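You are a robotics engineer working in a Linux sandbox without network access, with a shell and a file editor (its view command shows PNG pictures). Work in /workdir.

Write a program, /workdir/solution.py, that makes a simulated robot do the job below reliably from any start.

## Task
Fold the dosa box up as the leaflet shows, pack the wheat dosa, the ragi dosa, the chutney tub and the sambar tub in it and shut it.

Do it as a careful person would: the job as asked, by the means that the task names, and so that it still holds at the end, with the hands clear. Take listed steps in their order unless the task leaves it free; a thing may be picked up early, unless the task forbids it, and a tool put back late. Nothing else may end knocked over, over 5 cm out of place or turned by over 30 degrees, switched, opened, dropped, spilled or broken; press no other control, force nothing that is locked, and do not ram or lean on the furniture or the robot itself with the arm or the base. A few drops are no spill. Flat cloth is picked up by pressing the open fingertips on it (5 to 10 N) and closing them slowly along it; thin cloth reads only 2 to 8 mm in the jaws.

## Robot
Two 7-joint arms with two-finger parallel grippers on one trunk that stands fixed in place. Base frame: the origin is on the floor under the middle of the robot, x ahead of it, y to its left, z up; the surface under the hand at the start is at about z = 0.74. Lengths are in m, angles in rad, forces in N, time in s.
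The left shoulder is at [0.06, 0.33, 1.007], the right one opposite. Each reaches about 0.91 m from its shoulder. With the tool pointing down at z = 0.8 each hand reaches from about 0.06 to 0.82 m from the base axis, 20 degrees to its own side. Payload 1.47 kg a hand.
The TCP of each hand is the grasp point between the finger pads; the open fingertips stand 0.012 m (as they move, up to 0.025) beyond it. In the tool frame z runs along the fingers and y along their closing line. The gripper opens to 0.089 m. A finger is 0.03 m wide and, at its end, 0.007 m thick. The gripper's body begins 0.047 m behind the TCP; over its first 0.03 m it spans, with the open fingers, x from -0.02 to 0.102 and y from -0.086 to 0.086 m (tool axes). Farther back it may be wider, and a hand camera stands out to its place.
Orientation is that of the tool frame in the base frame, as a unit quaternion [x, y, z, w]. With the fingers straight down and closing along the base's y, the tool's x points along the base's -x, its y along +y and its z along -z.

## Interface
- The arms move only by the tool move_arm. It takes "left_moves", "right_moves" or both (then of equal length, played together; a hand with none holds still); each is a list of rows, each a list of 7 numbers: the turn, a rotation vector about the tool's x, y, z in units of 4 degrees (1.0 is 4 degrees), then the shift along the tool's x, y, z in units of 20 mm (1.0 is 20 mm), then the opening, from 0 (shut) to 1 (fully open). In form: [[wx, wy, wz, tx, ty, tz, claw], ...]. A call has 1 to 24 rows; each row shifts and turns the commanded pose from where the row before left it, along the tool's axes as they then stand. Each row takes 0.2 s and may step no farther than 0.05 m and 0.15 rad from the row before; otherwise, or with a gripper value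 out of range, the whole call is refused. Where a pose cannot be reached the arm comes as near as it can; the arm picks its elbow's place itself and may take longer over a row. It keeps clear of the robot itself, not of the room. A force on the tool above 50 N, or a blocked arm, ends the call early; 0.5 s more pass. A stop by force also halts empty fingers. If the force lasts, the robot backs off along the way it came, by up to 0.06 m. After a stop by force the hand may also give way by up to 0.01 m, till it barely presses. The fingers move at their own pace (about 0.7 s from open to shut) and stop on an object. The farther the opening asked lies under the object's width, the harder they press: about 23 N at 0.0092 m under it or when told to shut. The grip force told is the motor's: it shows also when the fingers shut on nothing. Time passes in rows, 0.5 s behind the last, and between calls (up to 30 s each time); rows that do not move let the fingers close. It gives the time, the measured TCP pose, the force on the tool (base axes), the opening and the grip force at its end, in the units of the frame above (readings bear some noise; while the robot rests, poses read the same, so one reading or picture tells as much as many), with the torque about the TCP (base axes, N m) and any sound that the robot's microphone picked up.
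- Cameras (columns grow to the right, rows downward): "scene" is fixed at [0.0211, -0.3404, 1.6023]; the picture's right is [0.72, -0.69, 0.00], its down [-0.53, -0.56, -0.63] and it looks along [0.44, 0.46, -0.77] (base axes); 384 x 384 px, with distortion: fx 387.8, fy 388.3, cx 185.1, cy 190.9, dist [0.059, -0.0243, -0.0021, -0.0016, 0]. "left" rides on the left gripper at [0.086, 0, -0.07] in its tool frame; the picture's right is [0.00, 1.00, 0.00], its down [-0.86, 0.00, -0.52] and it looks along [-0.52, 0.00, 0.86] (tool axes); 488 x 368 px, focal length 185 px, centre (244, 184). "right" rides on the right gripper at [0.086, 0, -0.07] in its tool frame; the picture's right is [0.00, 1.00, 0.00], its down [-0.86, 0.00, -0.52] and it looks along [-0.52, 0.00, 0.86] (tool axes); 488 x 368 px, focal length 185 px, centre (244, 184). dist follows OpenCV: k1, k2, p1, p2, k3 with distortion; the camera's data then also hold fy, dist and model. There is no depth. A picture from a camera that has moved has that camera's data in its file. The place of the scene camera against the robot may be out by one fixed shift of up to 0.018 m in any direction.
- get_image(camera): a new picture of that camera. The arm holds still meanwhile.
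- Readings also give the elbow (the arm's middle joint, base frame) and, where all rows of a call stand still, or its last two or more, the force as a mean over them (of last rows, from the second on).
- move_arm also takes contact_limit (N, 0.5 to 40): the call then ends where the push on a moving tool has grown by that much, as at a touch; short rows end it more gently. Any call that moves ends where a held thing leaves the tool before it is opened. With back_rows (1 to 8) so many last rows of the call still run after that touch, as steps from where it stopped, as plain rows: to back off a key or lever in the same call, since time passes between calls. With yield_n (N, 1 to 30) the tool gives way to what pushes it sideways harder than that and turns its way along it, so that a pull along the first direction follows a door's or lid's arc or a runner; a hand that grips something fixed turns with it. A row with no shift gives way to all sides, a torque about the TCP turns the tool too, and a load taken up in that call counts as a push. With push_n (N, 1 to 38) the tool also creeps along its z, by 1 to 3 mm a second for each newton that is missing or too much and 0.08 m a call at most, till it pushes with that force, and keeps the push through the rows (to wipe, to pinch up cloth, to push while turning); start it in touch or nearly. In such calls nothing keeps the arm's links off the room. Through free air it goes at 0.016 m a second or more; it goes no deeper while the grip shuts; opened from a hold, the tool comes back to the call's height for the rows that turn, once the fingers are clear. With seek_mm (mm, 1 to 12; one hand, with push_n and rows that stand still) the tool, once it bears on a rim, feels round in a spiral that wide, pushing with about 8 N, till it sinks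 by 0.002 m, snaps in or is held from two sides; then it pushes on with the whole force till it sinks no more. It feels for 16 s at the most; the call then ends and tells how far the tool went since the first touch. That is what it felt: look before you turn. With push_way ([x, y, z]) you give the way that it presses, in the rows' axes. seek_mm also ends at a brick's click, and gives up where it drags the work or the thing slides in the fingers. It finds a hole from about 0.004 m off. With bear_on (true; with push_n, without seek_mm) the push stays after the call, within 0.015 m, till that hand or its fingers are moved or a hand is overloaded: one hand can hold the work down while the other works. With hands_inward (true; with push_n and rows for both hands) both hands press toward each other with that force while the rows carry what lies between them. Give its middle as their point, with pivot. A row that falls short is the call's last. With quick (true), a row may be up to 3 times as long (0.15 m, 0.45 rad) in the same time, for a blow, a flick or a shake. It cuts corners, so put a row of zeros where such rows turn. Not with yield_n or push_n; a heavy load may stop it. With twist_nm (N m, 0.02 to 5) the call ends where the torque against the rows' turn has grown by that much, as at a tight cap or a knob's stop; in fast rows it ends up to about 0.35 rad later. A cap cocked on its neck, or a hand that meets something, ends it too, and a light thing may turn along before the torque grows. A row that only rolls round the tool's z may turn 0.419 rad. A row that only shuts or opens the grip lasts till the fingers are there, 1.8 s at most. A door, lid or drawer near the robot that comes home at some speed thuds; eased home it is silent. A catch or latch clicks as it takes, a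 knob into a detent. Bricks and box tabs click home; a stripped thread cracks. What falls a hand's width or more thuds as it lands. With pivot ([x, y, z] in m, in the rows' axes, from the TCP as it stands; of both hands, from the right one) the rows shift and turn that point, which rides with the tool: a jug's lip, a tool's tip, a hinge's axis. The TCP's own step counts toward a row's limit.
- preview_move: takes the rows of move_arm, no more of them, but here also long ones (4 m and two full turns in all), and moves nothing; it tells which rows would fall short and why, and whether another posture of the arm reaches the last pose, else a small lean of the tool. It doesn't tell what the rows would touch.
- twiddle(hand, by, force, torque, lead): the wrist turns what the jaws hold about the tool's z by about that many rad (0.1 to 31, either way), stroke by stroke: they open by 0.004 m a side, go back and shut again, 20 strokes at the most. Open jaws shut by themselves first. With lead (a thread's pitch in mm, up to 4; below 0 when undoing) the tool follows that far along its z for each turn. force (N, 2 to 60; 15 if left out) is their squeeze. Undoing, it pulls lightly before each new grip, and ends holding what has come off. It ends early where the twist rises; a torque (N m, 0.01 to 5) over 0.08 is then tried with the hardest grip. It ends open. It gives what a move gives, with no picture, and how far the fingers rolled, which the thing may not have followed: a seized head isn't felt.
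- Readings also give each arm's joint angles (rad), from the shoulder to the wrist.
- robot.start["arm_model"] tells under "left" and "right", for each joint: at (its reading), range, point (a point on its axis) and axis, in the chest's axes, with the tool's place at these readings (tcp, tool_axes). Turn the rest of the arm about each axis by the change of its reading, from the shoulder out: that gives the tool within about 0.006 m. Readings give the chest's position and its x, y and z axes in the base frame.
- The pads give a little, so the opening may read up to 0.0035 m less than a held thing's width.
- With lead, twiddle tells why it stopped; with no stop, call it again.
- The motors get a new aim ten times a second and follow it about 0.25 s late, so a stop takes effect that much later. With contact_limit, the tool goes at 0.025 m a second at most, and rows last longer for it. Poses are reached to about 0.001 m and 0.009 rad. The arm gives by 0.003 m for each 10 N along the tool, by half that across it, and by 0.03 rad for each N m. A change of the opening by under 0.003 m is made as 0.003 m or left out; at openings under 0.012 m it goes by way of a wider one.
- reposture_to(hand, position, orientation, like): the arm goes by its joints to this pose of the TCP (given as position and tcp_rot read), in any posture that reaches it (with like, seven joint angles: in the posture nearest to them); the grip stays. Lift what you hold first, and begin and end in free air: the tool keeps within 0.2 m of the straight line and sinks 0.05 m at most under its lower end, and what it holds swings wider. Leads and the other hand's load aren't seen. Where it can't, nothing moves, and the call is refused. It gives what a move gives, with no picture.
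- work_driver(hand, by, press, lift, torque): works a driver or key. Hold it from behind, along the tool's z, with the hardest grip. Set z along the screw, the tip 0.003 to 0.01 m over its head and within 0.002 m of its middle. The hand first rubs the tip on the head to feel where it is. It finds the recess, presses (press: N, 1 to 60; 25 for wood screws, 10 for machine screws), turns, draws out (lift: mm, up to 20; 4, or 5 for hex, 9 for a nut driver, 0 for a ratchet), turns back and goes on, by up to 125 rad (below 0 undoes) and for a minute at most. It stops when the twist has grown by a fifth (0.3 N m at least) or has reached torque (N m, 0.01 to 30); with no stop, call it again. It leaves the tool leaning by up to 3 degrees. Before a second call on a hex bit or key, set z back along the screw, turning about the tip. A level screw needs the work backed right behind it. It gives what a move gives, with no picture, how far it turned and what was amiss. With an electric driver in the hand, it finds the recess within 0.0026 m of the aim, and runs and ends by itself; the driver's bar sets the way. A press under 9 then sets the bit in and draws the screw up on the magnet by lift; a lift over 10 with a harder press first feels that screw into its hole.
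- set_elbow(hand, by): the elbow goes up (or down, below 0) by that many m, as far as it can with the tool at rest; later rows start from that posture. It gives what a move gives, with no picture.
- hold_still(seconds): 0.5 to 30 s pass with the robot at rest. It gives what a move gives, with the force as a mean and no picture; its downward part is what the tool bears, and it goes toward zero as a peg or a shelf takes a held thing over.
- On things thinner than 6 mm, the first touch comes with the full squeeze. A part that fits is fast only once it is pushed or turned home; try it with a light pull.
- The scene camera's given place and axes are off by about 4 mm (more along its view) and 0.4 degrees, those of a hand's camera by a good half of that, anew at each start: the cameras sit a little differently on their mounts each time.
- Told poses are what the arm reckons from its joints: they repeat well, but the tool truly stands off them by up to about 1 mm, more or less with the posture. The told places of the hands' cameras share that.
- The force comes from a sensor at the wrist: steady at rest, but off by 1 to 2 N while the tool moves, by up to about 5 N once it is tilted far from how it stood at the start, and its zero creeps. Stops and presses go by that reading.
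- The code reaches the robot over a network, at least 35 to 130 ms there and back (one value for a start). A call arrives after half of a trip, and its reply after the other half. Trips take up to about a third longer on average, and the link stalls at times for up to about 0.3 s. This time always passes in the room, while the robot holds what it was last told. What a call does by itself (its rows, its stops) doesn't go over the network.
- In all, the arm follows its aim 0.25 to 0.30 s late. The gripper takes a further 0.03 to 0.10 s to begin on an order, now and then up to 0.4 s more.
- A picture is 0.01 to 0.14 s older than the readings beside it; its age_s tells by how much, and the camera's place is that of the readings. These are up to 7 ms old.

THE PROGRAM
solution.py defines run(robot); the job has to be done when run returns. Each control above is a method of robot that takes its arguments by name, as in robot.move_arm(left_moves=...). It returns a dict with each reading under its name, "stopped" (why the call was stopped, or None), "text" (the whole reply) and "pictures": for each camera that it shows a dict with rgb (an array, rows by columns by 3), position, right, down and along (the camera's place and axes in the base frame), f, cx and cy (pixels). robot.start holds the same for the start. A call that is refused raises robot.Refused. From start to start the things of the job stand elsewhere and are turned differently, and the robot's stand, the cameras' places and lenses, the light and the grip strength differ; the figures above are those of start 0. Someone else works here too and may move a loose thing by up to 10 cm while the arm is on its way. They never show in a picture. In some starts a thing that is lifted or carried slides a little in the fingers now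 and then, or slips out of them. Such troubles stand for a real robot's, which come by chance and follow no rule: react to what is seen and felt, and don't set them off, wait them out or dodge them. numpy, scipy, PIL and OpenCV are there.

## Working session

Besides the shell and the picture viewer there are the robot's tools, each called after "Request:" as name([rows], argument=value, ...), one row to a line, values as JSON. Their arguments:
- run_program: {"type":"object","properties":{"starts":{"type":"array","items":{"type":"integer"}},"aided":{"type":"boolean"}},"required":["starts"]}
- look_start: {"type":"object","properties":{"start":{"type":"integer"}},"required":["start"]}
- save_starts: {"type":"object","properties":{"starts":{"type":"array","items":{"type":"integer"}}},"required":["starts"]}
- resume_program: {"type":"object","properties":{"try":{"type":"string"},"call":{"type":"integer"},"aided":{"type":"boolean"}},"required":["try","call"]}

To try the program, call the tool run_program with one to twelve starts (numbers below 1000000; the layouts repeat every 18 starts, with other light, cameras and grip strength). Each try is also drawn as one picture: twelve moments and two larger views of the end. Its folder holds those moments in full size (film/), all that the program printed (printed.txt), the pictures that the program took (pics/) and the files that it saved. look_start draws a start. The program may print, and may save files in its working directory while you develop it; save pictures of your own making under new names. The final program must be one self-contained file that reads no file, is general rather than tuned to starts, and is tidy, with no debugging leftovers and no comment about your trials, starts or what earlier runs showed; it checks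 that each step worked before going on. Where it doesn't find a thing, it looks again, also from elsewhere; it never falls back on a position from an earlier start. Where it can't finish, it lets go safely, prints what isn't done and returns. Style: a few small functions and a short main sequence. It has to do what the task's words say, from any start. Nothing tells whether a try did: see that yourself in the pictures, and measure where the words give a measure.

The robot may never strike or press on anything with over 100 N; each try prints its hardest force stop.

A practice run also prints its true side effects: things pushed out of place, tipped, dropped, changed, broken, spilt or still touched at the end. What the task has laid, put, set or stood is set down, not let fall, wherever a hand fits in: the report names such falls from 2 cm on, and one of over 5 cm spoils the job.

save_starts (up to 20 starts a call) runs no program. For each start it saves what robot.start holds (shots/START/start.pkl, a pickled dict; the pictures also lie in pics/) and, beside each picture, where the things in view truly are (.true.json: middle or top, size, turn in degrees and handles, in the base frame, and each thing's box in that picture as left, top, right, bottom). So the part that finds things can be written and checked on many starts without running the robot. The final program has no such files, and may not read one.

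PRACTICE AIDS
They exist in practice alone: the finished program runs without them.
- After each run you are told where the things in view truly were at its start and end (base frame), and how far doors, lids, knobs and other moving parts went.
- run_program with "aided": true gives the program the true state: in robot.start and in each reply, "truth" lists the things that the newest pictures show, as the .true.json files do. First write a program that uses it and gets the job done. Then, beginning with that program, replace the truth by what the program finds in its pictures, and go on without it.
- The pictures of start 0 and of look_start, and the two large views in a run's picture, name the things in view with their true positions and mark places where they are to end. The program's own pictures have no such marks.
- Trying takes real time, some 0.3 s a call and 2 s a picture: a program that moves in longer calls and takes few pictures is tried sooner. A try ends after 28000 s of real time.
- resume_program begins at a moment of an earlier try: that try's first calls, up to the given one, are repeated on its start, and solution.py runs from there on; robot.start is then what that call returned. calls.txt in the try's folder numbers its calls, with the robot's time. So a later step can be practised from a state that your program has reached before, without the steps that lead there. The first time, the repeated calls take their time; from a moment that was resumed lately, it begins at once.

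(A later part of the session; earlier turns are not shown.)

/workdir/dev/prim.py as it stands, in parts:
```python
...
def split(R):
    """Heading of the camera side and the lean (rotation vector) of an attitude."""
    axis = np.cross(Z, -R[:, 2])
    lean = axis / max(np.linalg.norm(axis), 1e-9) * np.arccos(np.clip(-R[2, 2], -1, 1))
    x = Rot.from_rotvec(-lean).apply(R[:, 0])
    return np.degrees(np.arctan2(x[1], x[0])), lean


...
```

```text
truly, at the start (base frame, m): dosa box middle [0.484, 0.212, 0.741], turned -122.0 degrees; wheat dosa middle [0.472, -0.066, 0.765], turned -165.0 degrees; dosa box inside top [0.486, 0.211, 0.743], turned -122.0 degrees; ragi dosa middle [0.486, -0.134, 0.765], turned -170.0 degrees; chutney tub middle [0.55, -0.217, 0.767], turned -168.0 degrees; sambar tub middle [0.461, -0.235, 0.767], turned -168.0 degrees; parts board middle [0.491, -0.158, 0.745], turned -168.0 degrees; dosa box right side middle [0.418, 0.105, 0.741], turned to 0.0 degrees (shut 90.0, open 0.0); dosa box right back ear middle [0.512, 0.047, 0.741], turned to 0.0 degrees (shut 90.0, open 0.0); dosa box right front ear middle [0.323, 0.164, 0.741], turned to -0.0 degrees (shut 90.0, open 0.0); dosa box front wall middle [0.39, 0.27, 0.741], turned to -0.0 degrees (shut 90.0, open 0.0); dosa box back wall middle [0.578, 0.154, 0.741], turned to -0.0 degrees (shut 90.0, open 0.0); dosa box wall top middle [0.367, 0.285, 0.741], turned to -0.0 degrees (shut 90.0, open 0.0); dosa box inner wall middle [0.344, 0.299, 0.741], turned to -0.0 degrees (shut 90.0, open 0.0); dosa box left side middle [0.55, 0.319, 0.741], turned to 0.0 degrees (shut 90.0, open 0.0); dosa box right lid wing middle [0.61, -0.002, 0.741], turned to 0.0 degrees (shut 90.0,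 open 0.0)
truly, at the end (base frame, m): dosa box wall top middle [0.322, 0.18, 0.789], turned to 91.2 degrees (shut 90.0, open 0.0); dosa box lid middle [0.4, 0.226, 0.788], turned to 93.4 degrees (shut 90.0, open 0.0); dosa box lid flap middle [0.329, 0.184, 0.768], turned to 86.3 degrees (shut 90.0, open 0.0); dosa box inner wall middle [0.325, 0.182, 0.766], turned to 87.9 degrees (shut 90.0, open 0.0); dosa box front wall middle [0.319, 0.178, 0.766], turned to 89.4 degrees (shut 90.0, open 0.0); dosa box left lid wing middle [0.348, 0.308, 0.77], turned to 90.1 degrees (shut 90.0, open 0.0); dosa box left side middle [0.342, 0.31, 0.766], turned to 90.1 degrees (shut 90.0, open 0.0); dosa box right side middle [0.445, 0.135, 0.766], turned to 89.9 degrees (shut 90.0, open 0.0); dosa box back wall middle [0.469, 0.267, 0.766], turned to 87.4 degrees (shut 90.0, open 0.0); parts board middle [0.491, -0.158, 0.745], turned -168.0 degrees
truly, parts that move: dosa box right side turns from 90 (shut) to 0 (open) degrees: 0 at the start, 0 to 146.8 on the way, 89.9 at the end; dosa box right back ear turns from 90 (shut) to 0 (open) degrees: 0 at the start, -28.1 to 145.9 on the way, 89.4 at the end; dosa box right front ear turns from 90 (shut) to 0 (open) degrees: -0 at the start, -28.2 to 143.5 on the way, 89.6 at the end; dosa box front wall turns from 90 (shut) to 0 (open) degrees: -0 at the start, -0 to 90.6 on the way, 89.4 at the end; dosa box back wall turns from 90 (shut) to 0 (open) degrees: -0 at the start, -0.3 to 90.6 on the way, 87.4 at the end; dosa box wall top turns from 90 (shut) to 0 (open) degrees: -0 at the start, -0 to 97.9 on the way, 91.2 at the end; dosa box inner wall turns from 90 (shut) to 0 (open) degrees: -0 at the start, -0 to 109.7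 on the way, 87.9 at the end; dosa box left side turns from 90 (shut) to 0 (open) degrees: 0 at the start, 0 to 147.8 on the way, 90.1 at the end
The box is folded, packed and shut.

start 404: the program ran to its end; ended at 822 s after 441 calls; force stops 0; side effects: none; picture: runs/071_start404/film.png
truly, at the start (base frame, m): dosa box middle [0.388, 0.205, 0.741], turned -97.0 degrees; wheat dosa middle [0.36, -0.097, 0.765], turned -105.0 degrees; dosa box inside top [0.389, 0.204, 0.743], turned -97.0 degrees; ragi dosa middle [0.427, -0.118, 0.765], turned -110.0 degrees; chutney tub middle [0.53, -0.104, 0.767], turned -108.0 degrees; sambar tub middle [0.502, -0.19, 0.767], turned -108.0 degrees; parts board middle [0.449, -0.126, 0.745], turned -108.0 degrees; dosa box right side middle [0.372, 0.08, 0.741], turned to 0.0 degrees (shut 90.0, open 0.0); dosa box right back ear middle [0.481, 0.066, 0.741], turned to 0.0 degrees (shut 90.0, open 0.0); dosa box right front ear middle [0.261, 0.094, 0.741], turned to -0.0 degrees (shut 90.0, open 0.0); dosa box back wall middle [0.498, 0.191, 0.741], turned to -0.0 degrees (shut 90.0, open 0.0); dosa box front wall middle [0.278, 0.218, 0.741], turned to -0.0 degrees (shut 90.0, open 0.0); dosa box wall top middle [0.251, 0.222, 0.741], turned to -0.0 degrees (shut 90.0, open 0.0); dosa box inner wall middle [0.224, 0.225, 0.741], turned to -0.0 degrees (shut 90.0, open 0.0); dosa box right lid wing middle [0.591, 0.063, 0.741], turned to 0.0 degrees (shut 90.0, open 0.0); dosa box left side middle [0.403, 0.329, 0.741], turned to 0.0 degrees (shut 90.0, open 0.0)
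truly, at the end (base frame, m): dosa box wall top middle [0.277, 0.147, 0.789], turned to 92.6 degrees (shut 90.0, open 0.0); dosa box lid middle [0.362, 0.178, 0.789], turned to 93.0 degrees (shut 90.0, open 0.0); dosa box lid flap middle [0.284, 0.15, 0.769], turned to 86.6 degrees (shut 90.0, open 0.0); dosa box inner wall middle [0.28, 0.149, 0.766], turned to 86.6 degrees (shut 90.0, open 0.0); dosa box front wall middle [0.273, 0.146, 0.766], turned to 89.4 degrees (shut 90.0, open 0.0); dosa box left lid wing middle [0.327, 0.268, 0.77], turned to 89.6 degrees (shut 90.0, open 0.0); dosa box right lid wing middle [0.392, 0.085, 0.77], turned to 88.2 degrees (shut 90.0, open 0.0); dosa box left side middle [0.321, 0.271, 0.766], turned to 89.5 degrees (shut 90.0, open 0.0); dosa box right side middle [0.389, 0.08, 0.766], turned to 90.0 degrees (shut 90.0, open 0.0); parts board middle [0.449, -0.126, 0.745], turned -108.0 degrees
truly, parts that move: dosa box right side turns from 90 (shut) to 0 (open) degrees: 0 at the start, 0 to 148.7 on the way, 90 at the end; dosa box right back ear turns from 90 (shut) to 0 (open) degrees: 0 at the start, -36.5 to 145.6 on the way, 89.4 at the end; dosa box right front ear turns from 90 (shut) to 0 (open) degrees: -0 at the start, -36.5 to 142.4 on the way, 89.6 at the end; dosa box back wall turns from 90 (shut) to 0 (open) degrees: -0 at the start, -0.2 to 90.5 on the way, 87.4 at the end; dosa box front wall turns from 90 (shut) to 0 (open) degrees: -0 at the start, -0 to 90.6 on the way, 89.4 at the end; dosa box wall top turns from 90 (shut) to 0 (open) degrees: -0 at the start, -0 to 97.6 on the way, 92.6 at the end; dosa box inner wall turns from 90 (shut) to 0 (open) degrees: -0 at the start, -0 to 109.3 on the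 way, 86.6 at the end; dosa box right lid wing turns from 90 (shut) to 0 (open) degrees: 0 at the start, 0 to 149 on the way, 88.2 at the end
The box is folded, packed and shut.

start 405: the program ran to its end; ended at 866 s after 445 calls; force stops 0; side effects: none; picture: runs/071_start405/film.png
truly, at the start (base frame, m): dosa box middle [0.432, 0.204, 0.741], turned -92.0 degrees; wheat dosa middle [0.488, -0.228, 0.765], turned 17.0 degrees; dosa box inside top [0.434, 0.204, 0.743], turned -92.0 degrees; ragi dosa middle [0.472, -0.16, 0.765], turned 12.0 degrees; chutney tub middle [0.406, -0.08, 0.767], turned 14.0 degrees; sambar tub middle [0.493, -0.058, 0.767], turned 14.0 degrees; dosa box left back ear middle [0.546, 0.325, 0.741], turned to 0.0 degrees (shut 90.0, open 0.0); dosa box left lid wing middle [0.655, 0.312, 0.741], turned to 0.0 degrees (shut 90.0, open 0.0); dosa box left side middle [0.436, 0.329, 0.741], turned to 0.0 degrees (shut 90.0, open 0.0); dosa box back wall middle [0.543, 0.2, 0.741], turned to -0.0 degrees (shut 90.0, open 0.0); dosa box lid middle [0.648, 0.196, 0.741], turned to 0.0 degrees (shut 90.0, open 0.0); parts board middle [0.466, -0.137, 0.745], turned 14.0 degrees; dosa box left front ear middle [0.324, 0.333, 0.741], turned to -0.0 degrees (shut 90.0, open 0.0); dosa box lid flap middle [0.749, 0.193, 0.741], turned to 0.0 degrees (shut 90.0, open 0.0); dosa box right back ear middle [0.538, 0.075, 0.741], turned to 0.0 degrees (shut 90.0, open 0.0); dosa box leaflet middle [0.72, 0.573, 0.873], turned -84.0 degrees
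truly, at the end (base frame, m): dosa box inside top [0.359, 0.175, 0.743], turned -70.0 degrees; dosa box wall top middle [0.278, 0.146, 0.79], turned to 89.9 degrees (shut 90.0, open 0.0); dosa box lid middle [0.363, 0.176, 0.788], turned to 93.0 degrees (shut 90.0, open 0.0); dosa box lid flap middle [0.286, 0.149, 0.767], turned to 86.9 degrees (shut 90.0, open 0.0); dosa box inner wall middle [0.282, 0.147, 0.766], turned to 89.3 degrees (shut 90.0, open 0.0); dosa box front wall middle [0.275, 0.145, 0.766], turned to 89.4 degrees (shut 90.0, open 0.0); dosa box left lid wing middle [0.328, 0.267, 0.769], turned to 89.7 degrees (shut 90.0, open 0.0); dosa box left side middle [0.323, 0.27, 0.766], turned to 89.3 degrees (shut 90.0, open 0.0); dosa box right side middle [0.391, 0.078, 0.766], turned to 90.1 degrees (shut 90.0, open 0.0); parts board middle [0.466, -0.137, 0.745], turned 14.0 degrees
truly, parts that move: dosa box left back ear turns from 90 (shut) to 0 (open) degrees: 0 at the start, -34.1 to 145.2 on the way, 89.4 at the end; dosa box left lid wing turns from 90 (shut) to 0 (open) degrees: 0 at the start, 0 to 151.4 on the way, 89.7 at the end; dosa box left side turns from 90 (shut) to 0 (open) degrees: 0 at the start, 0 to 148.2 on the way, 89.3 at the end; dosa box back wall turns from 90 (shut) to 0 (open) degrees: -0 at the start, -0.1 to 90.5 on the way, 88.1 at the end; dosa box lid turns from 90 (shut) to 0 (open) degrees: 0 at the start, -1 to 93 on the way, 93 at the end; dosa box left front ear turns from 90 (shut) to 0 (open) degrees: -0 at the start, -34.2 to 148.7 on the way, 89.6 at the end; dosa box lid flap turns from 90 (shut) to 0 (open) degrees: 0 at the start, 0 to 116.1 on the way, 86.9 at the end; dosa box right back ear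 turns from 90 (shut) to 0 (open) degrees: 0 at the start, -27.9 to 144.9 on the way, 89.5 at the end
The box is folded, packed and shut.

start 406: the program ran to its end; ended at 857 s after 448 calls; force stops 0; side effects: none; picture: runs/071_start406/film.png
truly, at the start (base frame, m): dosa box middle [0.431, 0.107, 0.741], turned -102.0 degrees; wheat dosa middle [0.508, -0.381, 0.765], turned 12.0 degrees; dosa box inside top [0.433, 0.106, 0.743], turned -102.0 degrees; ragi dosa middle [0.497, -0.312, 0.765], turned 7.0 degrees; chutney tub middle [0.438, -0.226, 0.767], turned 9.0 degrees; sambar tub middle [0.527, -0.212, 0.767], turned 9.0 degrees; parts board middle [0.493, -0.289, 0.745], turned 9.0 degrees; dosa box right side middle [0.406, -0.016, 0.741], turned to 0.0 degrees (shut 90.0, open 0.0); dosa box front wall middle [0.323, 0.129, 0.741], turned to -0.0 degrees (shut 90.0, open 0.0); dosa box right front ear middle [0.296, 0.006, 0.741], turned to -0.0 degrees (shut 90.0, open 0.0); dosa box wall top middle [0.296, 0.134, 0.741], turned to -0.0 degrees (shut 90.0, open 0.0); dosa box inner wall middle [0.27, 0.14, 0.741], turned to -0.0 degrees (shut 90.0, open 0.0); dosa box back wall middle [0.54, 0.085, 0.741], turned to -0.0 degrees (shut 90.0, open 0.0); dosa box right back ear middle [0.514, -0.038, 0.741], turned to 0.0 degrees (shut 90.0, open 0.0); dosa box left side middle [0.457, 0.23, 0.741], turned to 0.0 degrees (shut 90.0, open 0.0); dosa box left front ear middle [0.346, 0.252, 0.741], turned to -0.0 degrees (shut 90.0, open 0.0)
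truly, at the end (base frame, m): dosa box wall top middle [0.335, 0.254, 0.789], turned to 91.4 degrees (shut 90.0, open 0.0); dosa box lid middle [0.401, 0.193, 0.787], turned to 94.3 degrees (shut 90.0, open 0.0); dosa box inner wall middle [0.337, 0.252, 0.766], turned to 87.7 degrees (shut 90.0, open 0.0); dosa box lid flap middle [0.341, 0.249, 0.765], turned to 85.4 degrees (shut 90.0, open 0.0); dosa box front wall middle [0.332, 0.257, 0.766], turned to 89.4 degrees (shut 90.0, open 0.0); dosa box left lid wing middle [0.465, 0.266, 0.768], turned to 91.0 degrees (shut 90.0, open 0.0); dosa box right side middle [0.328, 0.123, 0.766], turned to 90.0 degrees (shut 90.0, open 0.0); dosa box left side middle [0.465, 0.273, 0.766], turned to 89.9 degrees (shut 90.0, open 0.0); dosa box back wall middle [0.461, 0.139, 0.766], turned to 87.5 degrees (shut 90.0, open 0.0); dosa box right back ear middle [0.408, 0.087, 0.765], turned to 89.4 degrees (shut 90.0, open 0.0); parts board middle [0.493, -0.289, 0.745], turned 9.0 degrees; dosa box leaflet middle [0.719, 0.483, 0.873], turned -100.0 degrees
truly, parts that move: dosa box right side turns from 90 (shut) to 0 (open) degrees: 0 at the start, 0 to 149 on the way, 90 at the end; dosa box front wall turns from 90 (shut) to 0 (open) degrees: -0 at the start, -0 to 90.7 on the way, 89.4 at the end; dosa box right front ear turns from 90 (shut) to 0 (open) degrees: -0 at the start, -38.1 to 144.3 on the way, 89.6 at the end; dosa box wall top turns from 90 (shut) to 0 (open) degrees: -0 at the start, -0 to 98.1 on the way, 91.4 at the end; dosa box inner wall turns from 90 (shut) to 0 (open) degrees: -0 at the start, -0 to 109 on the way, 87.7 at the end; dosa box back wall turns from 90 (shut) to 0 (open) degrees: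 -0 at the start, -0.2 to 90.5 on the way, 87.5 at the end; dosa box right back ear turns from 90 (shut) to 0 (open) degrees: 0 at the start, -38 to 152.6 on the way, 89.4 at the end; dosa box left side turns from 90 (shut) to 0 (open) degrees: 0 at the start, 0 to 149.3 on the way, 89.9 at the end
The box is folded, packed and shut.

start 407: the program ran to its end; ended at 863 s after 443 calls; force stops 0; side effects: none; picture: runs/071_start407/film.png
truly, at the start (base frame, m): dosa box middle [0.494, 0.176, 0.741], turned -88.0 degrees; wheat dosa middle [0.429, -0.22, 0.765], turned -13.0 degrees; dosa box inside top [0.495, 0.176, 0.743], turned -88.0 degrees; ragi dosa middle [0.448, -0.153, 0.765], turned -18.0 degrees; chutney tub middle [0.431, -0.05, 0.767], turned -16.0 degrees; sambar tub middle [0.518, -0.075, 0.767], turned -16.0 degrees; dosa box front wall middle [0.383, 0.172, 0.741], turned to -0.0 degrees (shut 90.0, open 0.0); dosa box wall top middle [0.356, 0.171, 0.741], turned to -0.0 degrees (shut 90.0, open 0.0); dosa box inner wall middle [0.329, 0.171, 0.741], turned to -0.0 degrees (shut 90.0, open 0.0); parts board middle [0.455, -0.13, 0.745], turned -16.0 degrees; dosa box right front ear middle [0.385, 0.047, 0.741], turned to -0.0 degrees (shut 90.0, open 0.0); dosa box left front ear middle [0.377, 0.298, 0.741], turned to -0.0 degrees (shut 90.0, open 0.0); dosa box right side middle [0.498, 0.05, 0.741], turned to 0.0 degrees (shut 90.0, open 0.0); dosa box left side middle [0.49, 0.301, 0.741], turned to 0.0 degrees (shut 90.0, open 0.0); dosa box back wall middle [0.604, 0.179, 0.741], turned to -0.0 degrees (shut 90.0, open 0.0); dosa box right back ear middle [0.608, 0.054, 0.741], turned to 0.0 degrees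 (shut 90.0, open 0.0)
truly, at the end (base frame, m): dosa box wall top middle [0.283, 0.152, 0.79], turned to 90.1 degrees (shut 90.0, open 0.0); dosa box lid middle [0.367, 0.184, 0.788], turned to 92.8 degrees (shut 90.0, open 0.0); dosa box lid flap middle [0.291, 0.155, 0.767], turned to 87.0 degrees (shut 90.0, open 0.0); dosa box inner wall middle [0.287, 0.153, 0.766], turned to 89.1 degrees (shut 90.0, open 0.0); dosa box front wall middle [0.28, 0.151, 0.766], turned to 89.4 degrees (shut 90.0, open 0.0); dosa box left lid wing middle [0.33, 0.274, 0.769], turned to 89.4 degrees (shut 90.0, open 0.0); dosa box left side middle [0.325, 0.277, 0.766], turned to 89.3 degrees (shut 90.0, open 0.0); dosa box right side middle [0.398, 0.087, 0.766], turned to 90.0 degrees (shut 90.0, open 0.0); dosa box back wall middle [0.443, 0.213, 0.766], turned to 88.3 degrees (shut 90.0, open 0.0); parts board middle [0.455, -0.13, 0.745], turned -16.0 degrees
truly, parts that move: dosa box front wall turns from 90 (shut) to 0 (open) degrees: -0 at the start, -0 to 90.6 on the way, 89.4 at the end; dosa box wall top turns from 90 (shut) to 0 (open) degrees: -0 at the start, -0 to 98.1 on the way, 90.1 at the end; dosa box inner wall turns from 90 (shut) to 0 (open) degrees: -0 at the start, -0 to 108.6 on the way, 89.1 at the end; dosa box right front ear turns from 90 (shut) to 0 (open) degrees: -0 at the start, -39.8 to 143 on the way, 89.6 at the end; dosa box left front ear turns from 90 (shut) to 0 (open) degrees: -0 at the start, -27.9 to 151 on the way, 89.6 at the end; dosa box right side turns from 90 (shut) to 0 (open) degrees: 0 at the start, 0 to 149.5 on the way, 90 at the end; dosa box left side turns from 90 (shut) to 0 (open) degrees: 0 at the start, 0 to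 146.7 on the way, 89.3 at the end; dosa box back wall turns from 90 (shut) to 0 (open) degrees: -0 at the start, -0.3 to 90.5 on the way, 88.3 at the end
The box is folded, packed and shut.

start 408: the program ran to its end; ended at 915 s after 483 calls; force stops 0; side effects: none; picture: runs/071_start408/film.png
truly, at the start (base frame, m): dosa box middle [0.474, 0.199, 0.741], turned -93.0 degrees; wheat dosa middle [0.427, -0.056, 0.765], turned -155.0 degrees; dosa box inside top [0.475, 0.199, 0.743], turned -93.0 degrees; ragi dosa middle [0.452, -0.121, 0.765], turned -160.0 degrees; chutney tub middle [0.529, -0.191, 0.767], turned -158.0 degrees; sambar tub middle [0.445, -0.225, 0.767], turned -158.0 degrees; parts board middle [0.461, -0.143, 0.745], turned -158.0 degrees; dosa box left side middle [0.479, 0.325, 0.741], turned to 0.0 degrees (shut 90.0, open 0.0); dosa box front wall middle [0.363, 0.204, 0.741], turned to -0.0 degrees (shut 90.0, open 0.0); dosa box left front ear middle [0.367, 0.33, 0.741], turned to -0.0 degrees (shut 90.0, open 0.0); dosa box wall top middle [0.336, 0.205, 0.741], turned to -0.0 degrees (shut 90.0, open 0.0); dosa box back wall middle [0.584, 0.194, 0.741], turned to -0.0 degrees (shut 90.0, open 0.0); dosa box left back ear middle [0.589, 0.32, 0.741], turned to 0.0 degrees (shut 90.0, open 0.0); dosa box inner wall middle [0.309, 0.207, 0.741], turned to -0.0 degrees (shut 90.0, open 0.0); dosa box right side middle [0.468, 0.074, 0.741], turned to 0.0 degrees (shut 90.0, open 0.0); dosa box right front ear middle [0.356, 0.079, 0.741], turned to -0.0 degrees (shut 90.0, open 0.0)
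truly, at the end (base frame, m): dosa box wall top middle [0.296, 0.165, 0.79], turned to 89.8 degrees (shut 90.0, open 0.0); dosa box lid middle [0.378, 0.203, 0.788], turned to 93.9 degrees (shut 90.0, open 0.0); dosa box lid flap middle [0.303, 0.168, 0.766], turned to 85.8 degrees (shut 90.0, open 0.0); dosa box front wall middle [0.293, 0.164, 0.766], turned to 89.4 degrees (shut 90.0, open 0.0); dosa box left lid wing middle [0.335, 0.29, 0.769], turned to 90.3 degrees (shut 90.0, open 0.0); dosa box left side middle [0.329, 0.292, 0.766], turned to 90.6 degrees (shut 90.0, open 0.0); dosa box right side middle [0.414, 0.107, 0.766], turned to 89.6 degrees (shut 90.0, open 0.0); dosa box back wall middle [0.451, 0.236, 0.766], turned to 87.4 degrees (shut 90.0, open 0.0); parts board middle [0.461, -0.143, 0.745], turned -158.0 degrees
truly, parts that move: dosa box left side turns from 90 (shut) to 0 (open) degrees: 0 at the start, 0 to 147.3 on the way, 90.6 at the end; dosa box front wall turns from 90 (shut) to 0 (open) degrees: -0 at the start, -0 to 90.6 on the way, 89.4 at the end; dosa box left front ear turns from 90 (shut) to 0 (open) degrees: -0 at the start, -30.3 to 150 on the way, 89.6 at the end; dosa box wall top turns from 90 (shut) to 0 (open) degrees: -0 at the start, -0 to 97.5 on the way, 89.8 at the end; dosa box back wall turns from 90 (shut) to 0 (open) degrees: -0 at the start, -0.2 to 90.5 on the way, 87.4 at the end; dosa box left back ear turns from 90 (shut) to 0 (open) degrees: 0 at the start, -30.3 to 150.9 on the way, 89.4 at the end; dosa box inner wall turns from 90 (shut) to 0 (open) degrees: -0 at the start, -0 to 109.1 on the way, 89.3 at the end; dosa box right side turns from 90 (shut) to 0 (open) degrees: 0 at the start,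 0 to 148.2 on the way, 89.6 at the end
Trying again: stopped in row 10 (right hand): the held thing left the tool; the commanded pose is now the measured one
The box is folded, packed and shut.

start 409: the program ran to its end; ended at 848 s after 447 calls; force stops 0; side effects: none; picture: runs/071_start409/film.png
truly, at the start (base frame, m): dosa box middle [0.459, 0.157, 0.741], turned -102.0 degrees; wheat dosa middle [0.498, -0.252, 0.765], turned -6.0 degrees; dosa box inside top [0.461, 0.157, 0.743], turned -102.0 degrees; ragi dosa middle [0.509, -0.183, 0.765], turned -11.0 degrees; chutney tub middle [0.48, -0.083, 0.767], turned -9.0 degrees; sambar tub middle [0.569, -0.098, 0.767], turned -9.0 degrees; parts board middle [0.513, -0.159, 0.745], turned -9.0 degrees; dosa box front wall middle [0.351, 0.181, 0.741], turned to -0.0 degrees (shut 90.0, open 0.0); dosa box wall top middle [0.324, 0.187, 0.741], turned to -0.0 degrees (shut 90.0, open 0.0); dosa box right back ear middle [0.54, 0.011, 0.741], turned to 0.0 degrees (shut 90.0, open 0.0); dosa box left side middle [0.486, 0.28, 0.741], turned to 0.0 degrees (shut 90.0, open 0.0); dosa box inner wall middle [0.298, 0.193, 0.741], turned to -0.0 degrees (shut 90.0, open 0.0); dosa box left front ear middle [0.377, 0.304, 0.741], turned to -0.0 degrees (shut 90.0, open 0.0); dosa box right side middle [0.432, 0.034, 0.741], turned to 0.0 degrees (shut 90.0, open 0.0); dosa box back wall middle [0.568, 0.133, 0.741], turned to -0.0 degrees (shut 90.0, open 0.0); dosa box right front ear middle [0.323, 0.059, 0.741], turned to -0.0 degrees (shut 90.0, open 0.0)
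truly, at the end (base frame, m): dosa box wall top middle [0.263, 0.108, 0.79], turned to 90.3 degrees (shut 90.0, open 0.0); dosa box lid middle [0.351, 0.132, 0.789], turned to 92.9 degrees (shut 90.0, open 0.0); dosa box lid flap middle [0.271, 0.11, 0.768], turned to 86.8 degrees (shut 90.0, open 0.0); dosa box inner wall middle [0.267, 0.109, 0.766], turned to 88.8 degrees (shut 90.0, open 0.0); dosa box front wall middle [0.26, 0.107, 0.766], turned to 89.4 degrees (shut 90.0, open 0.0); dosa box left lid wing middle [0.322, 0.225, 0.77], turned to 89.8 degrees (shut 90.0, open 0.0); dosa box right lid wing middle [0.374, 0.037, 0.77], turned to 89.5 degrees (shut 90.0, open 0.0); dosa box left side middle [0.317, 0.228, 0.766], turned to 89.3 degrees (shut 90.0, open 0.0); dosa box right side middle [0.371, 0.032, 0.766], turned to 89.9 degrees (shut 90.0, open 0.0); dosa box back wall middle [0.428, 0.153, 0.766], turned to 87.6 degrees (shut 90.0, open 0.0); parts board middle [0.513, -0.159, 0.745], turned -9.0 degrees
truly, parts that move: dosa box front wall turns from 90 (shut) to 0 (open) degrees: -0 at the start, -0 to 90.6 on the way, 89.4 at the end; dosa box wall top turns from 90 (shut) to 0 (open) degrees: -0 at the start, -0 to 97.6 on the way, 90.3 at the end; dosa box right back ear turns from 90 (shut) to 0 (open) degrees: 0 at the start, -34.8 to 143.6 on the way, 89.4 at the end; dosa box left side turns from 90 (shut) to 0 (open) degrees: 0 at the start, 0 to 146.9 on the way, 89.3 at the end; dosa box inner wall turns from 90 (shut) to 0 (open) degrees: -0 at the start, -0 to 109.6 on the way, 88.8 at the end; dosa box left front ear turns from 90 (shut) to 0 (open) degrees: -0 at the start, -28.5 to 150.5 on the way, 89.6 at the end; dosa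 box right side turns from 90 (shut) to 0 (open) degrees: 0 at the start, 0 to 148.3 on the way, 89.9 at the end; dosa box back wall turns from 90 (shut) to 0 (open) degrees: -0 at the start, -0 to 90.5 on the way, 87.6 at the end
The box is folded, packed and shut.

start 410: the program ran to its end; ended at 883 s after 483 calls; force stops 0; side effects: none; picture: runs/071_start410/film.png
truly, at the start (base frame, m): dosa box middle [0.436, 0.01, 0.741], turned -85.0 degrees; wheat dosa middle [0.512, -0.367, 0.765], turned 51.0 degrees; dosa box inside top [0.438, 0.011, 0.743], turned -85.0 degrees; ragi dosa middle [0.46, -0.319, 0.765], turned 46.0 degrees; chutney tub middle [0.361, -0.289, 0.767], turned 48.0 degrees; sambar tub middle [0.421, -0.223, 0.767], turned 48.0 degrees; dosa box back wall middle [0.547, 0.019, 0.741], turned to -0.0 degrees (shut 90.0, open 0.0); dosa box left side middle [0.426, 0.136, 0.741], turned to 0.0 degrees (shut 90.0, open 0.0); dosa box left back ear middle [0.536, 0.144, 0.741], turned to 0.0 degrees (shut 90.0, open 0.0); dosa box front wall middle [0.326, 0.002, 0.741], turned to -0.0 degrees (shut 90.0, open 0.0); dosa box right side middle [0.446, -0.115, 0.741], turned to 0.0 degrees (shut 90.0, open 0.0); parts board middle [0.443, -0.303, 0.745], turned 48.0 degrees; dosa box wall top middle [0.299, -0.001, 0.741], turned to -0.0 degrees (shut 90.0, open 0.0); dosa box left front ear middle [0.314, 0.127, 0.741], turned to -0.0 degrees (shut 90.0, open 0.0); dosa box right back ear middle [0.556, -0.106, 0.741], turned to 0.0 degrees (shut 90.0, open 0.0); dosa box lid middle [0.652, 0.028, 0.741], turned to 0.0 degrees (shut 90.0, open 0.0)
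truly, at the end (base frame, m): parts board middle [0.443, -0.303, 0.745], turned 48.0 degrees; dosa box back wall middle [0.481, 0.088, 0.766], turned to 87.5 degrees (shut 90.0, open 0.0); dosa box right back ear middle [0.427, 0.036, 0.766], turned to 89.4 degrees (shut 90.0, open 0.0); dosa box lid middle [0.421, 0.143, 0.787], turned to 94.6 degrees (shut 90.0, open 0.0); dosa box right lid wing middle [0.354, 0.073, 0.768], turned to 89.2 degrees (shut 90.0, open 0.0); dosa box right side middle [0.347, 0.073, 0.766], turned to 89.8 degrees (shut 90.0, open 0.0); dosa box left lid wing middle [0.485, 0.216, 0.768], turned to 90.1 degrees (shut 90.0, open 0.0); dosa box left side middle [0.485, 0.222, 0.766], turned to 89.7 degrees (shut 90.0, open 0.0); dosa box wall top middle [0.354, 0.204, 0.789], turned to 92.4 degrees (shut 90.0, open 0.0); dosa box inner wall middle [0.357, 0.201, 0.766], turned to 86.8 degrees (shut 90.0, open 0.0); dosa box front wall middle [0.352, 0.206, 0.766], turned to 89.4 degrees (shut 90.0, open 0.0)
truly, parts that move: dosa box back wall turns from 90 (shut) to 0 (open) degrees: -0 at the start, -0.4 to 90.5 on the way, 87.5 at the end; dosa box left side turns from 90 (shut) to 0 (open) degrees: 0 at the start, 0 to 148.8 on the way, 89.7 at the end; dosa box left back ear turns from 90 (shut) to 0 (open) degrees: 0 at the start, -36.8 to 145.7 on the way, 89.4 at the end; dosa box front wall turns from 90 (shut) to 0 (open) degrees: -0 at the start, -0 to 90.7 on the way, 89.4 at the end; dosa box right side turns from 90 (shut) to 0 (open) degrees: 0 at the start, 0 to 148.6 on the way, 89.8 at the end; dosa box wall top turns from 90 (shut) to 0 (open) degrees: -0 at the start, -0 to 97.6 on the way, 92.4 at the end; dosa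 box left front ear turns from 90 (shut) to 0 (open) degrees: -0 at the start, -36.9 to 146.5 on the way, 89.6 at the end; dosa box right back ear turns from 90 (shut) to 0 (open) degrees: 0 at the start, -36.2 to 145.8 on the way, 89.4 at the end
The box is folded, packed and shut.

start 411: the program ran to its end; ended at 833 s after 441 calls; force stops 0; side effects: none; picture: runs/071_start411/film.png
truly, at the start (base frame, m): dosa box middle [0.492, 0.16, 0.741], turned -100.0 degrees; wheat dosa middle [0.535, -0.178, 0.765], turned 93.0 degrees; dosa box inside top [0.493, 0.16, 0.743], turned -100.0 degrees; ragi dosa middle [0.465, -0.178, 0.765], turned 88.0 degrees; chutney tub middle [0.371, -0.223, 0.767], turned 90.0 degrees; sambar tub middle [0.371, -0.133, 0.767], turned 90.0 degrees; dosa box front wall middle [0.382, 0.179, 0.741], turned to -0.0 degrees (shut 90.0, open 0.0); dosa box right side middle [0.471, 0.036, 0.741], turned to 0.0 degrees (shut 90.0, open 0.0); dosa box wall top middle [0.355, 0.183, 0.741], turned to -0.0 degrees (shut 90.0, open 0.0); dosa box right front ear middle [0.36, 0.055, 0.741], turned to -0.0 degrees (shut 90.0, open 0.0); dosa box inner wall middle [0.329, 0.188, 0.741], turned to -0.0 degrees (shut 90.0, open 0.0); dosa box back wall middle [0.601, 0.142, 0.741], turned to -0.0 degrees (shut 90.0, open 0.0); dosa box right back ear middle [0.58, 0.018, 0.741], turned to 0.0 degrees (shut 90.0, open 0.0); dosa box left side middle [0.513, 0.284, 0.741], turned to 0.0 degrees (shut 90.0, open 0.0); dosa box left front ear middle [0.402, 0.303, 0.741], turned to -0.0 degrees (shut 90.0, open 0.0); dosa box left back ear middle [0.621, 0.266, 0.741], turned to 0.0 degrees (shut 90.0, open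 0.0)
truly, at the end (base frame, m): dosa box wall top middle [0.254, 0.094, 0.79], turned to 90.1 degrees (shut 90.0, open 0.0); dosa box lid middle [0.342, 0.112, 0.789], turned to 92.5 degrees (shut 90.0, open 0.0); dosa box lid flap middle [0.262, 0.096, 0.768], turned to 87.3 degrees (shut 90.0, open 0.0); dosa box inner wall middle [0.258, 0.095, 0.766], turned to 89.0 degrees (shut 90.0, open 0.0); dosa box front wall middle [0.251, 0.093, 0.766], turned to 89.4 degrees (shut 90.0, open 0.0); dosa box left lid wing middle [0.32, 0.207, 0.77], turned to 88.8 degrees (shut 90.0, open 0.0); dosa box right lid wing middle [0.359, 0.017, 0.77], turned to 89.4 degrees (shut 90.0, open 0.0); dosa box left side middle [0.315, 0.211, 0.766], turned to 89.2 degrees (shut 90.0, open 0.0); dosa box right side middle [0.357, 0.012, 0.766], turned to 89.8 degrees (shut 90.0, open 0.0); dosa box back wall middle [0.422, 0.129, 0.766], turned to 88.1 degrees (shut 90.0, open 0.0); parts board middle [0.441, -0.178, 0.745], turned 90.0 degrees
truly, parts that move: dosa box front wall turns from 90 (shut) to 0 (open) degrees: -0 at the start, -0 to 90.6 on the way, 89.4 at the end; dosa box right side turns from 90 (shut) to 0 (open) degrees: 0 at the start, 0 to 148.4 on the way, 89.8 at the end; dosa box wall top turns from 90 (shut) to 0 (open) degrees: -0 at the start, -0 to 97.7 on the way, 90.1 at the end; dosa box right front ear turns from 90 (shut) to 0 (open) degrees: -0 at the start, -35.1 to 145.7 on the way, 89.6 at the end; dosa box inner wall turns from 90 (shut) to 0 (open) degrees: -0 at the start, -0 to 104.6 on the way, 89 at the end; dosa box back wall turns from 90 (shut) to 0 (open) degrees: -0 at the start, -0.2 to 90.5 on the way, 88.1 at the end; dosa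 box right back ear turns from 90 (shut) to 0 (open) degrees: 0 at the start, -35.1 to 147.2 on the way, 89.5 at the end; dosa box left side turns from 90 (shut) to 0 (open) degrees: 0 at the start, 0 to 147.4 on the way, 89.2 at the end
The box is folded, packed and shut.
```

View /workdir/runs/071_start408/film.png

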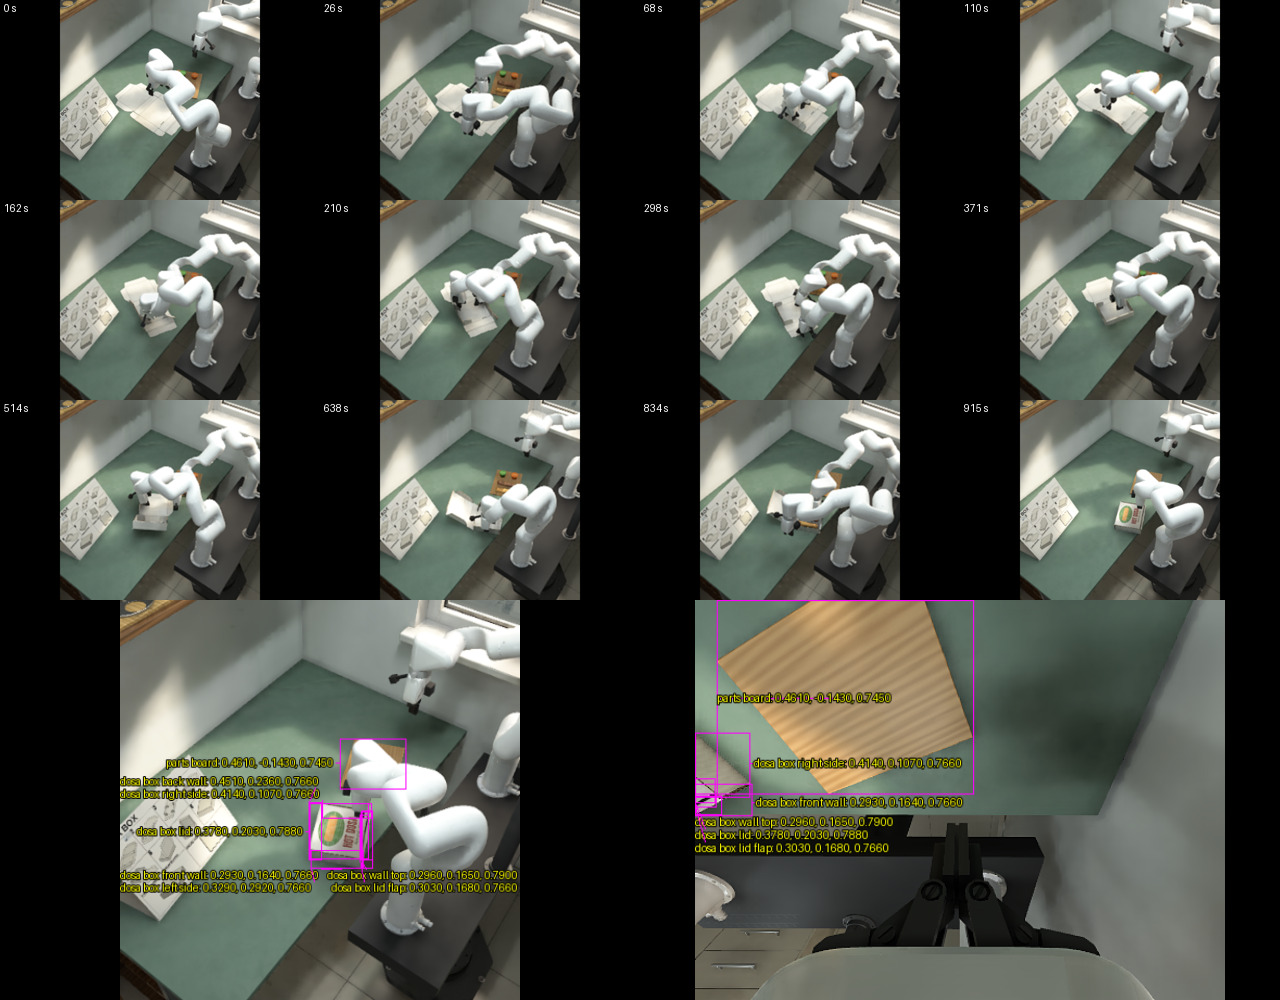

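```bash
cd /workdir && ls runs/071_start408 runs/071_start408/film && ls runs/071_start408/pics | grep png | tail -30 && tail -70 runs/071_start408/calls.txt | cut -c1-140; md5sum solution.py; cp solution.py dev/solution_071.py
```

```text
runs/071_start408:
calls.txt
film
film.png
pics
printed.txt
solution.py

runs/071_start408/film:
00_0s.png
01_26s.png
02_68s.png
03_110s.png
04_162s.png
05_210s.png
06_298s.png
07_371s.png
08_514s.png
09_638s.png
10_834s.png
11_915s.png
412_right.png
416_right.png
425_right.png
431_right.png
432_right.png
433_right.png
437_right.png
441_right.png
457_left.png
458_right.png
463_left.png
469_left.png
470_right.png
477_right.png
484_right.png
490_right.png
491_right.png
495_right.png
496_right.png
497_right.png
498_right.png
499_right.png
502_left.png
503_right.png
505_left.png
506_right.png
523_left.png
524_right.png
528_left.png
533_left.png
414 797.1 s move_arm
415 797.2 s get_image
416 799.8 s move_arm
417 801.0 s move_arm
418 802.5 s move_arm
419 803.8 s move_arm
420 805.0 s move_arm
421 805.1 s get_image
422 805.3 s get_image
423 806.5 s move_arm
424 810.5 s reposture_to
425 813.0 s reposture_to
426 814.5 s move_arm
427 815.7 s move_arm
428 817.1 s move_arm
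429 817.2 s get_image
430 818.1 s move_arm
431 822.6 s move_arm
432 823.9 s move_arm
433 824.9 s move_arm
434 826.0 s move_arm
435 829.7 s move_arm
436 829.8 s get_image
437 831.0 s move_arm
438 834.0 s move_arm
439 835.0 s move_arm
440 836.5 s move_arm
441 836.6 s get_image
442 836.8 s get_image
443 838.3 s move_arm
444 839.5 s reposture_to
445 840.8 s move_arm
446 840.8 s get_image
447 841.1 s get_image
448 841.2 s get_image
449 841.3 s get_image
450 841.4 s get_image
451 844.3 s reposture_to
452 845.8 s reposture_to
453 845.9 s get_image
454 846.0 s get_image
455 848.8 s move_arm
456 848.9 s get_image
457 849.1 s get_image
458 850.9 s move_arm
459 854.7 s move_arm
460 857.6 s move_arm
461 858.8 s move_arm
462 861.7 s move_arm
463 864.1 s move_arm
464 865.8 s move_arm
465 869.8 s move_arm
466 871.5 s move_arm
467 873.9 s move_arm
468 875.4 s move_arm
469 888.0 s hold_still
470 889.0 s move_arm
471 891.2 s move_arm
472 892.2 s move_arm
473 892.3 s get_image
474 892.4 s get_image
475 902.5 s reposture_to
476 905.1 s reposture_to
477 906.6 s move_arm
478 906.7 s get_image
479 908.1 s move_arm
480 910.6 s move_arm
481 913.2 s hold_still
482 914.6 s move_arm
483 914.8 s get_image
3526357098403c90bab1a584103644f6  solution.py
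```

```bash
cd /workdir && cat > dev/ends.py <<'E'
import sys,glob,json,os,re
import numpy as np, cv2
run=sys.argv[1]
packed,ends=[],[]
for d in sorted(glob.glob(f'/workdir/runs/{run}_start*')):
    calls=[l.split()[-1] for l in open(d+'/calls.txt') if re.match(r'\s*\d+ ',l)]
    pics=sorted(glob.glob(d+'/pics/*.png'),key=lambda f:int(os.path.basename(f).split('_')[0]))
    # last run of >=5 get_image calls = check of the packed tray
    idx=[k for k,c in enumerate(calls) if c=='get_image']
    runs=[k for k in idx if all(k-j in idx for j in range(5))]
    after=sum(k>runs[-1] for k in idx)
    for lst,f in ((packed,pics[-1-after]),(ends,pics[-1])):
        im=cv2.imread(f); cv2.putText(im,d[-3:]+' '+os.path.basename(f),(5,18),0,.6,(0,255,255),2); lst.append(im)
for name,l in (('packed',packed),('ends',ends)):
    l=l+[l[0]*0]*(-len(l)%3)
    cv2.imwrite(f'/tmp/{name}.png',np.vstack([np.hstack(l[k:k+3]) for k in range(0,len(l),3)]))
E
python dev/ends.py 071; cat runs/071_start*/printed.txt | sort | uniq -c
```

```text
     12 The box is folded, packed and shut.
      1 Trying again: stopped in row 10 (right hand): the held thing left the tool; the commanded pose is now the measured one
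```

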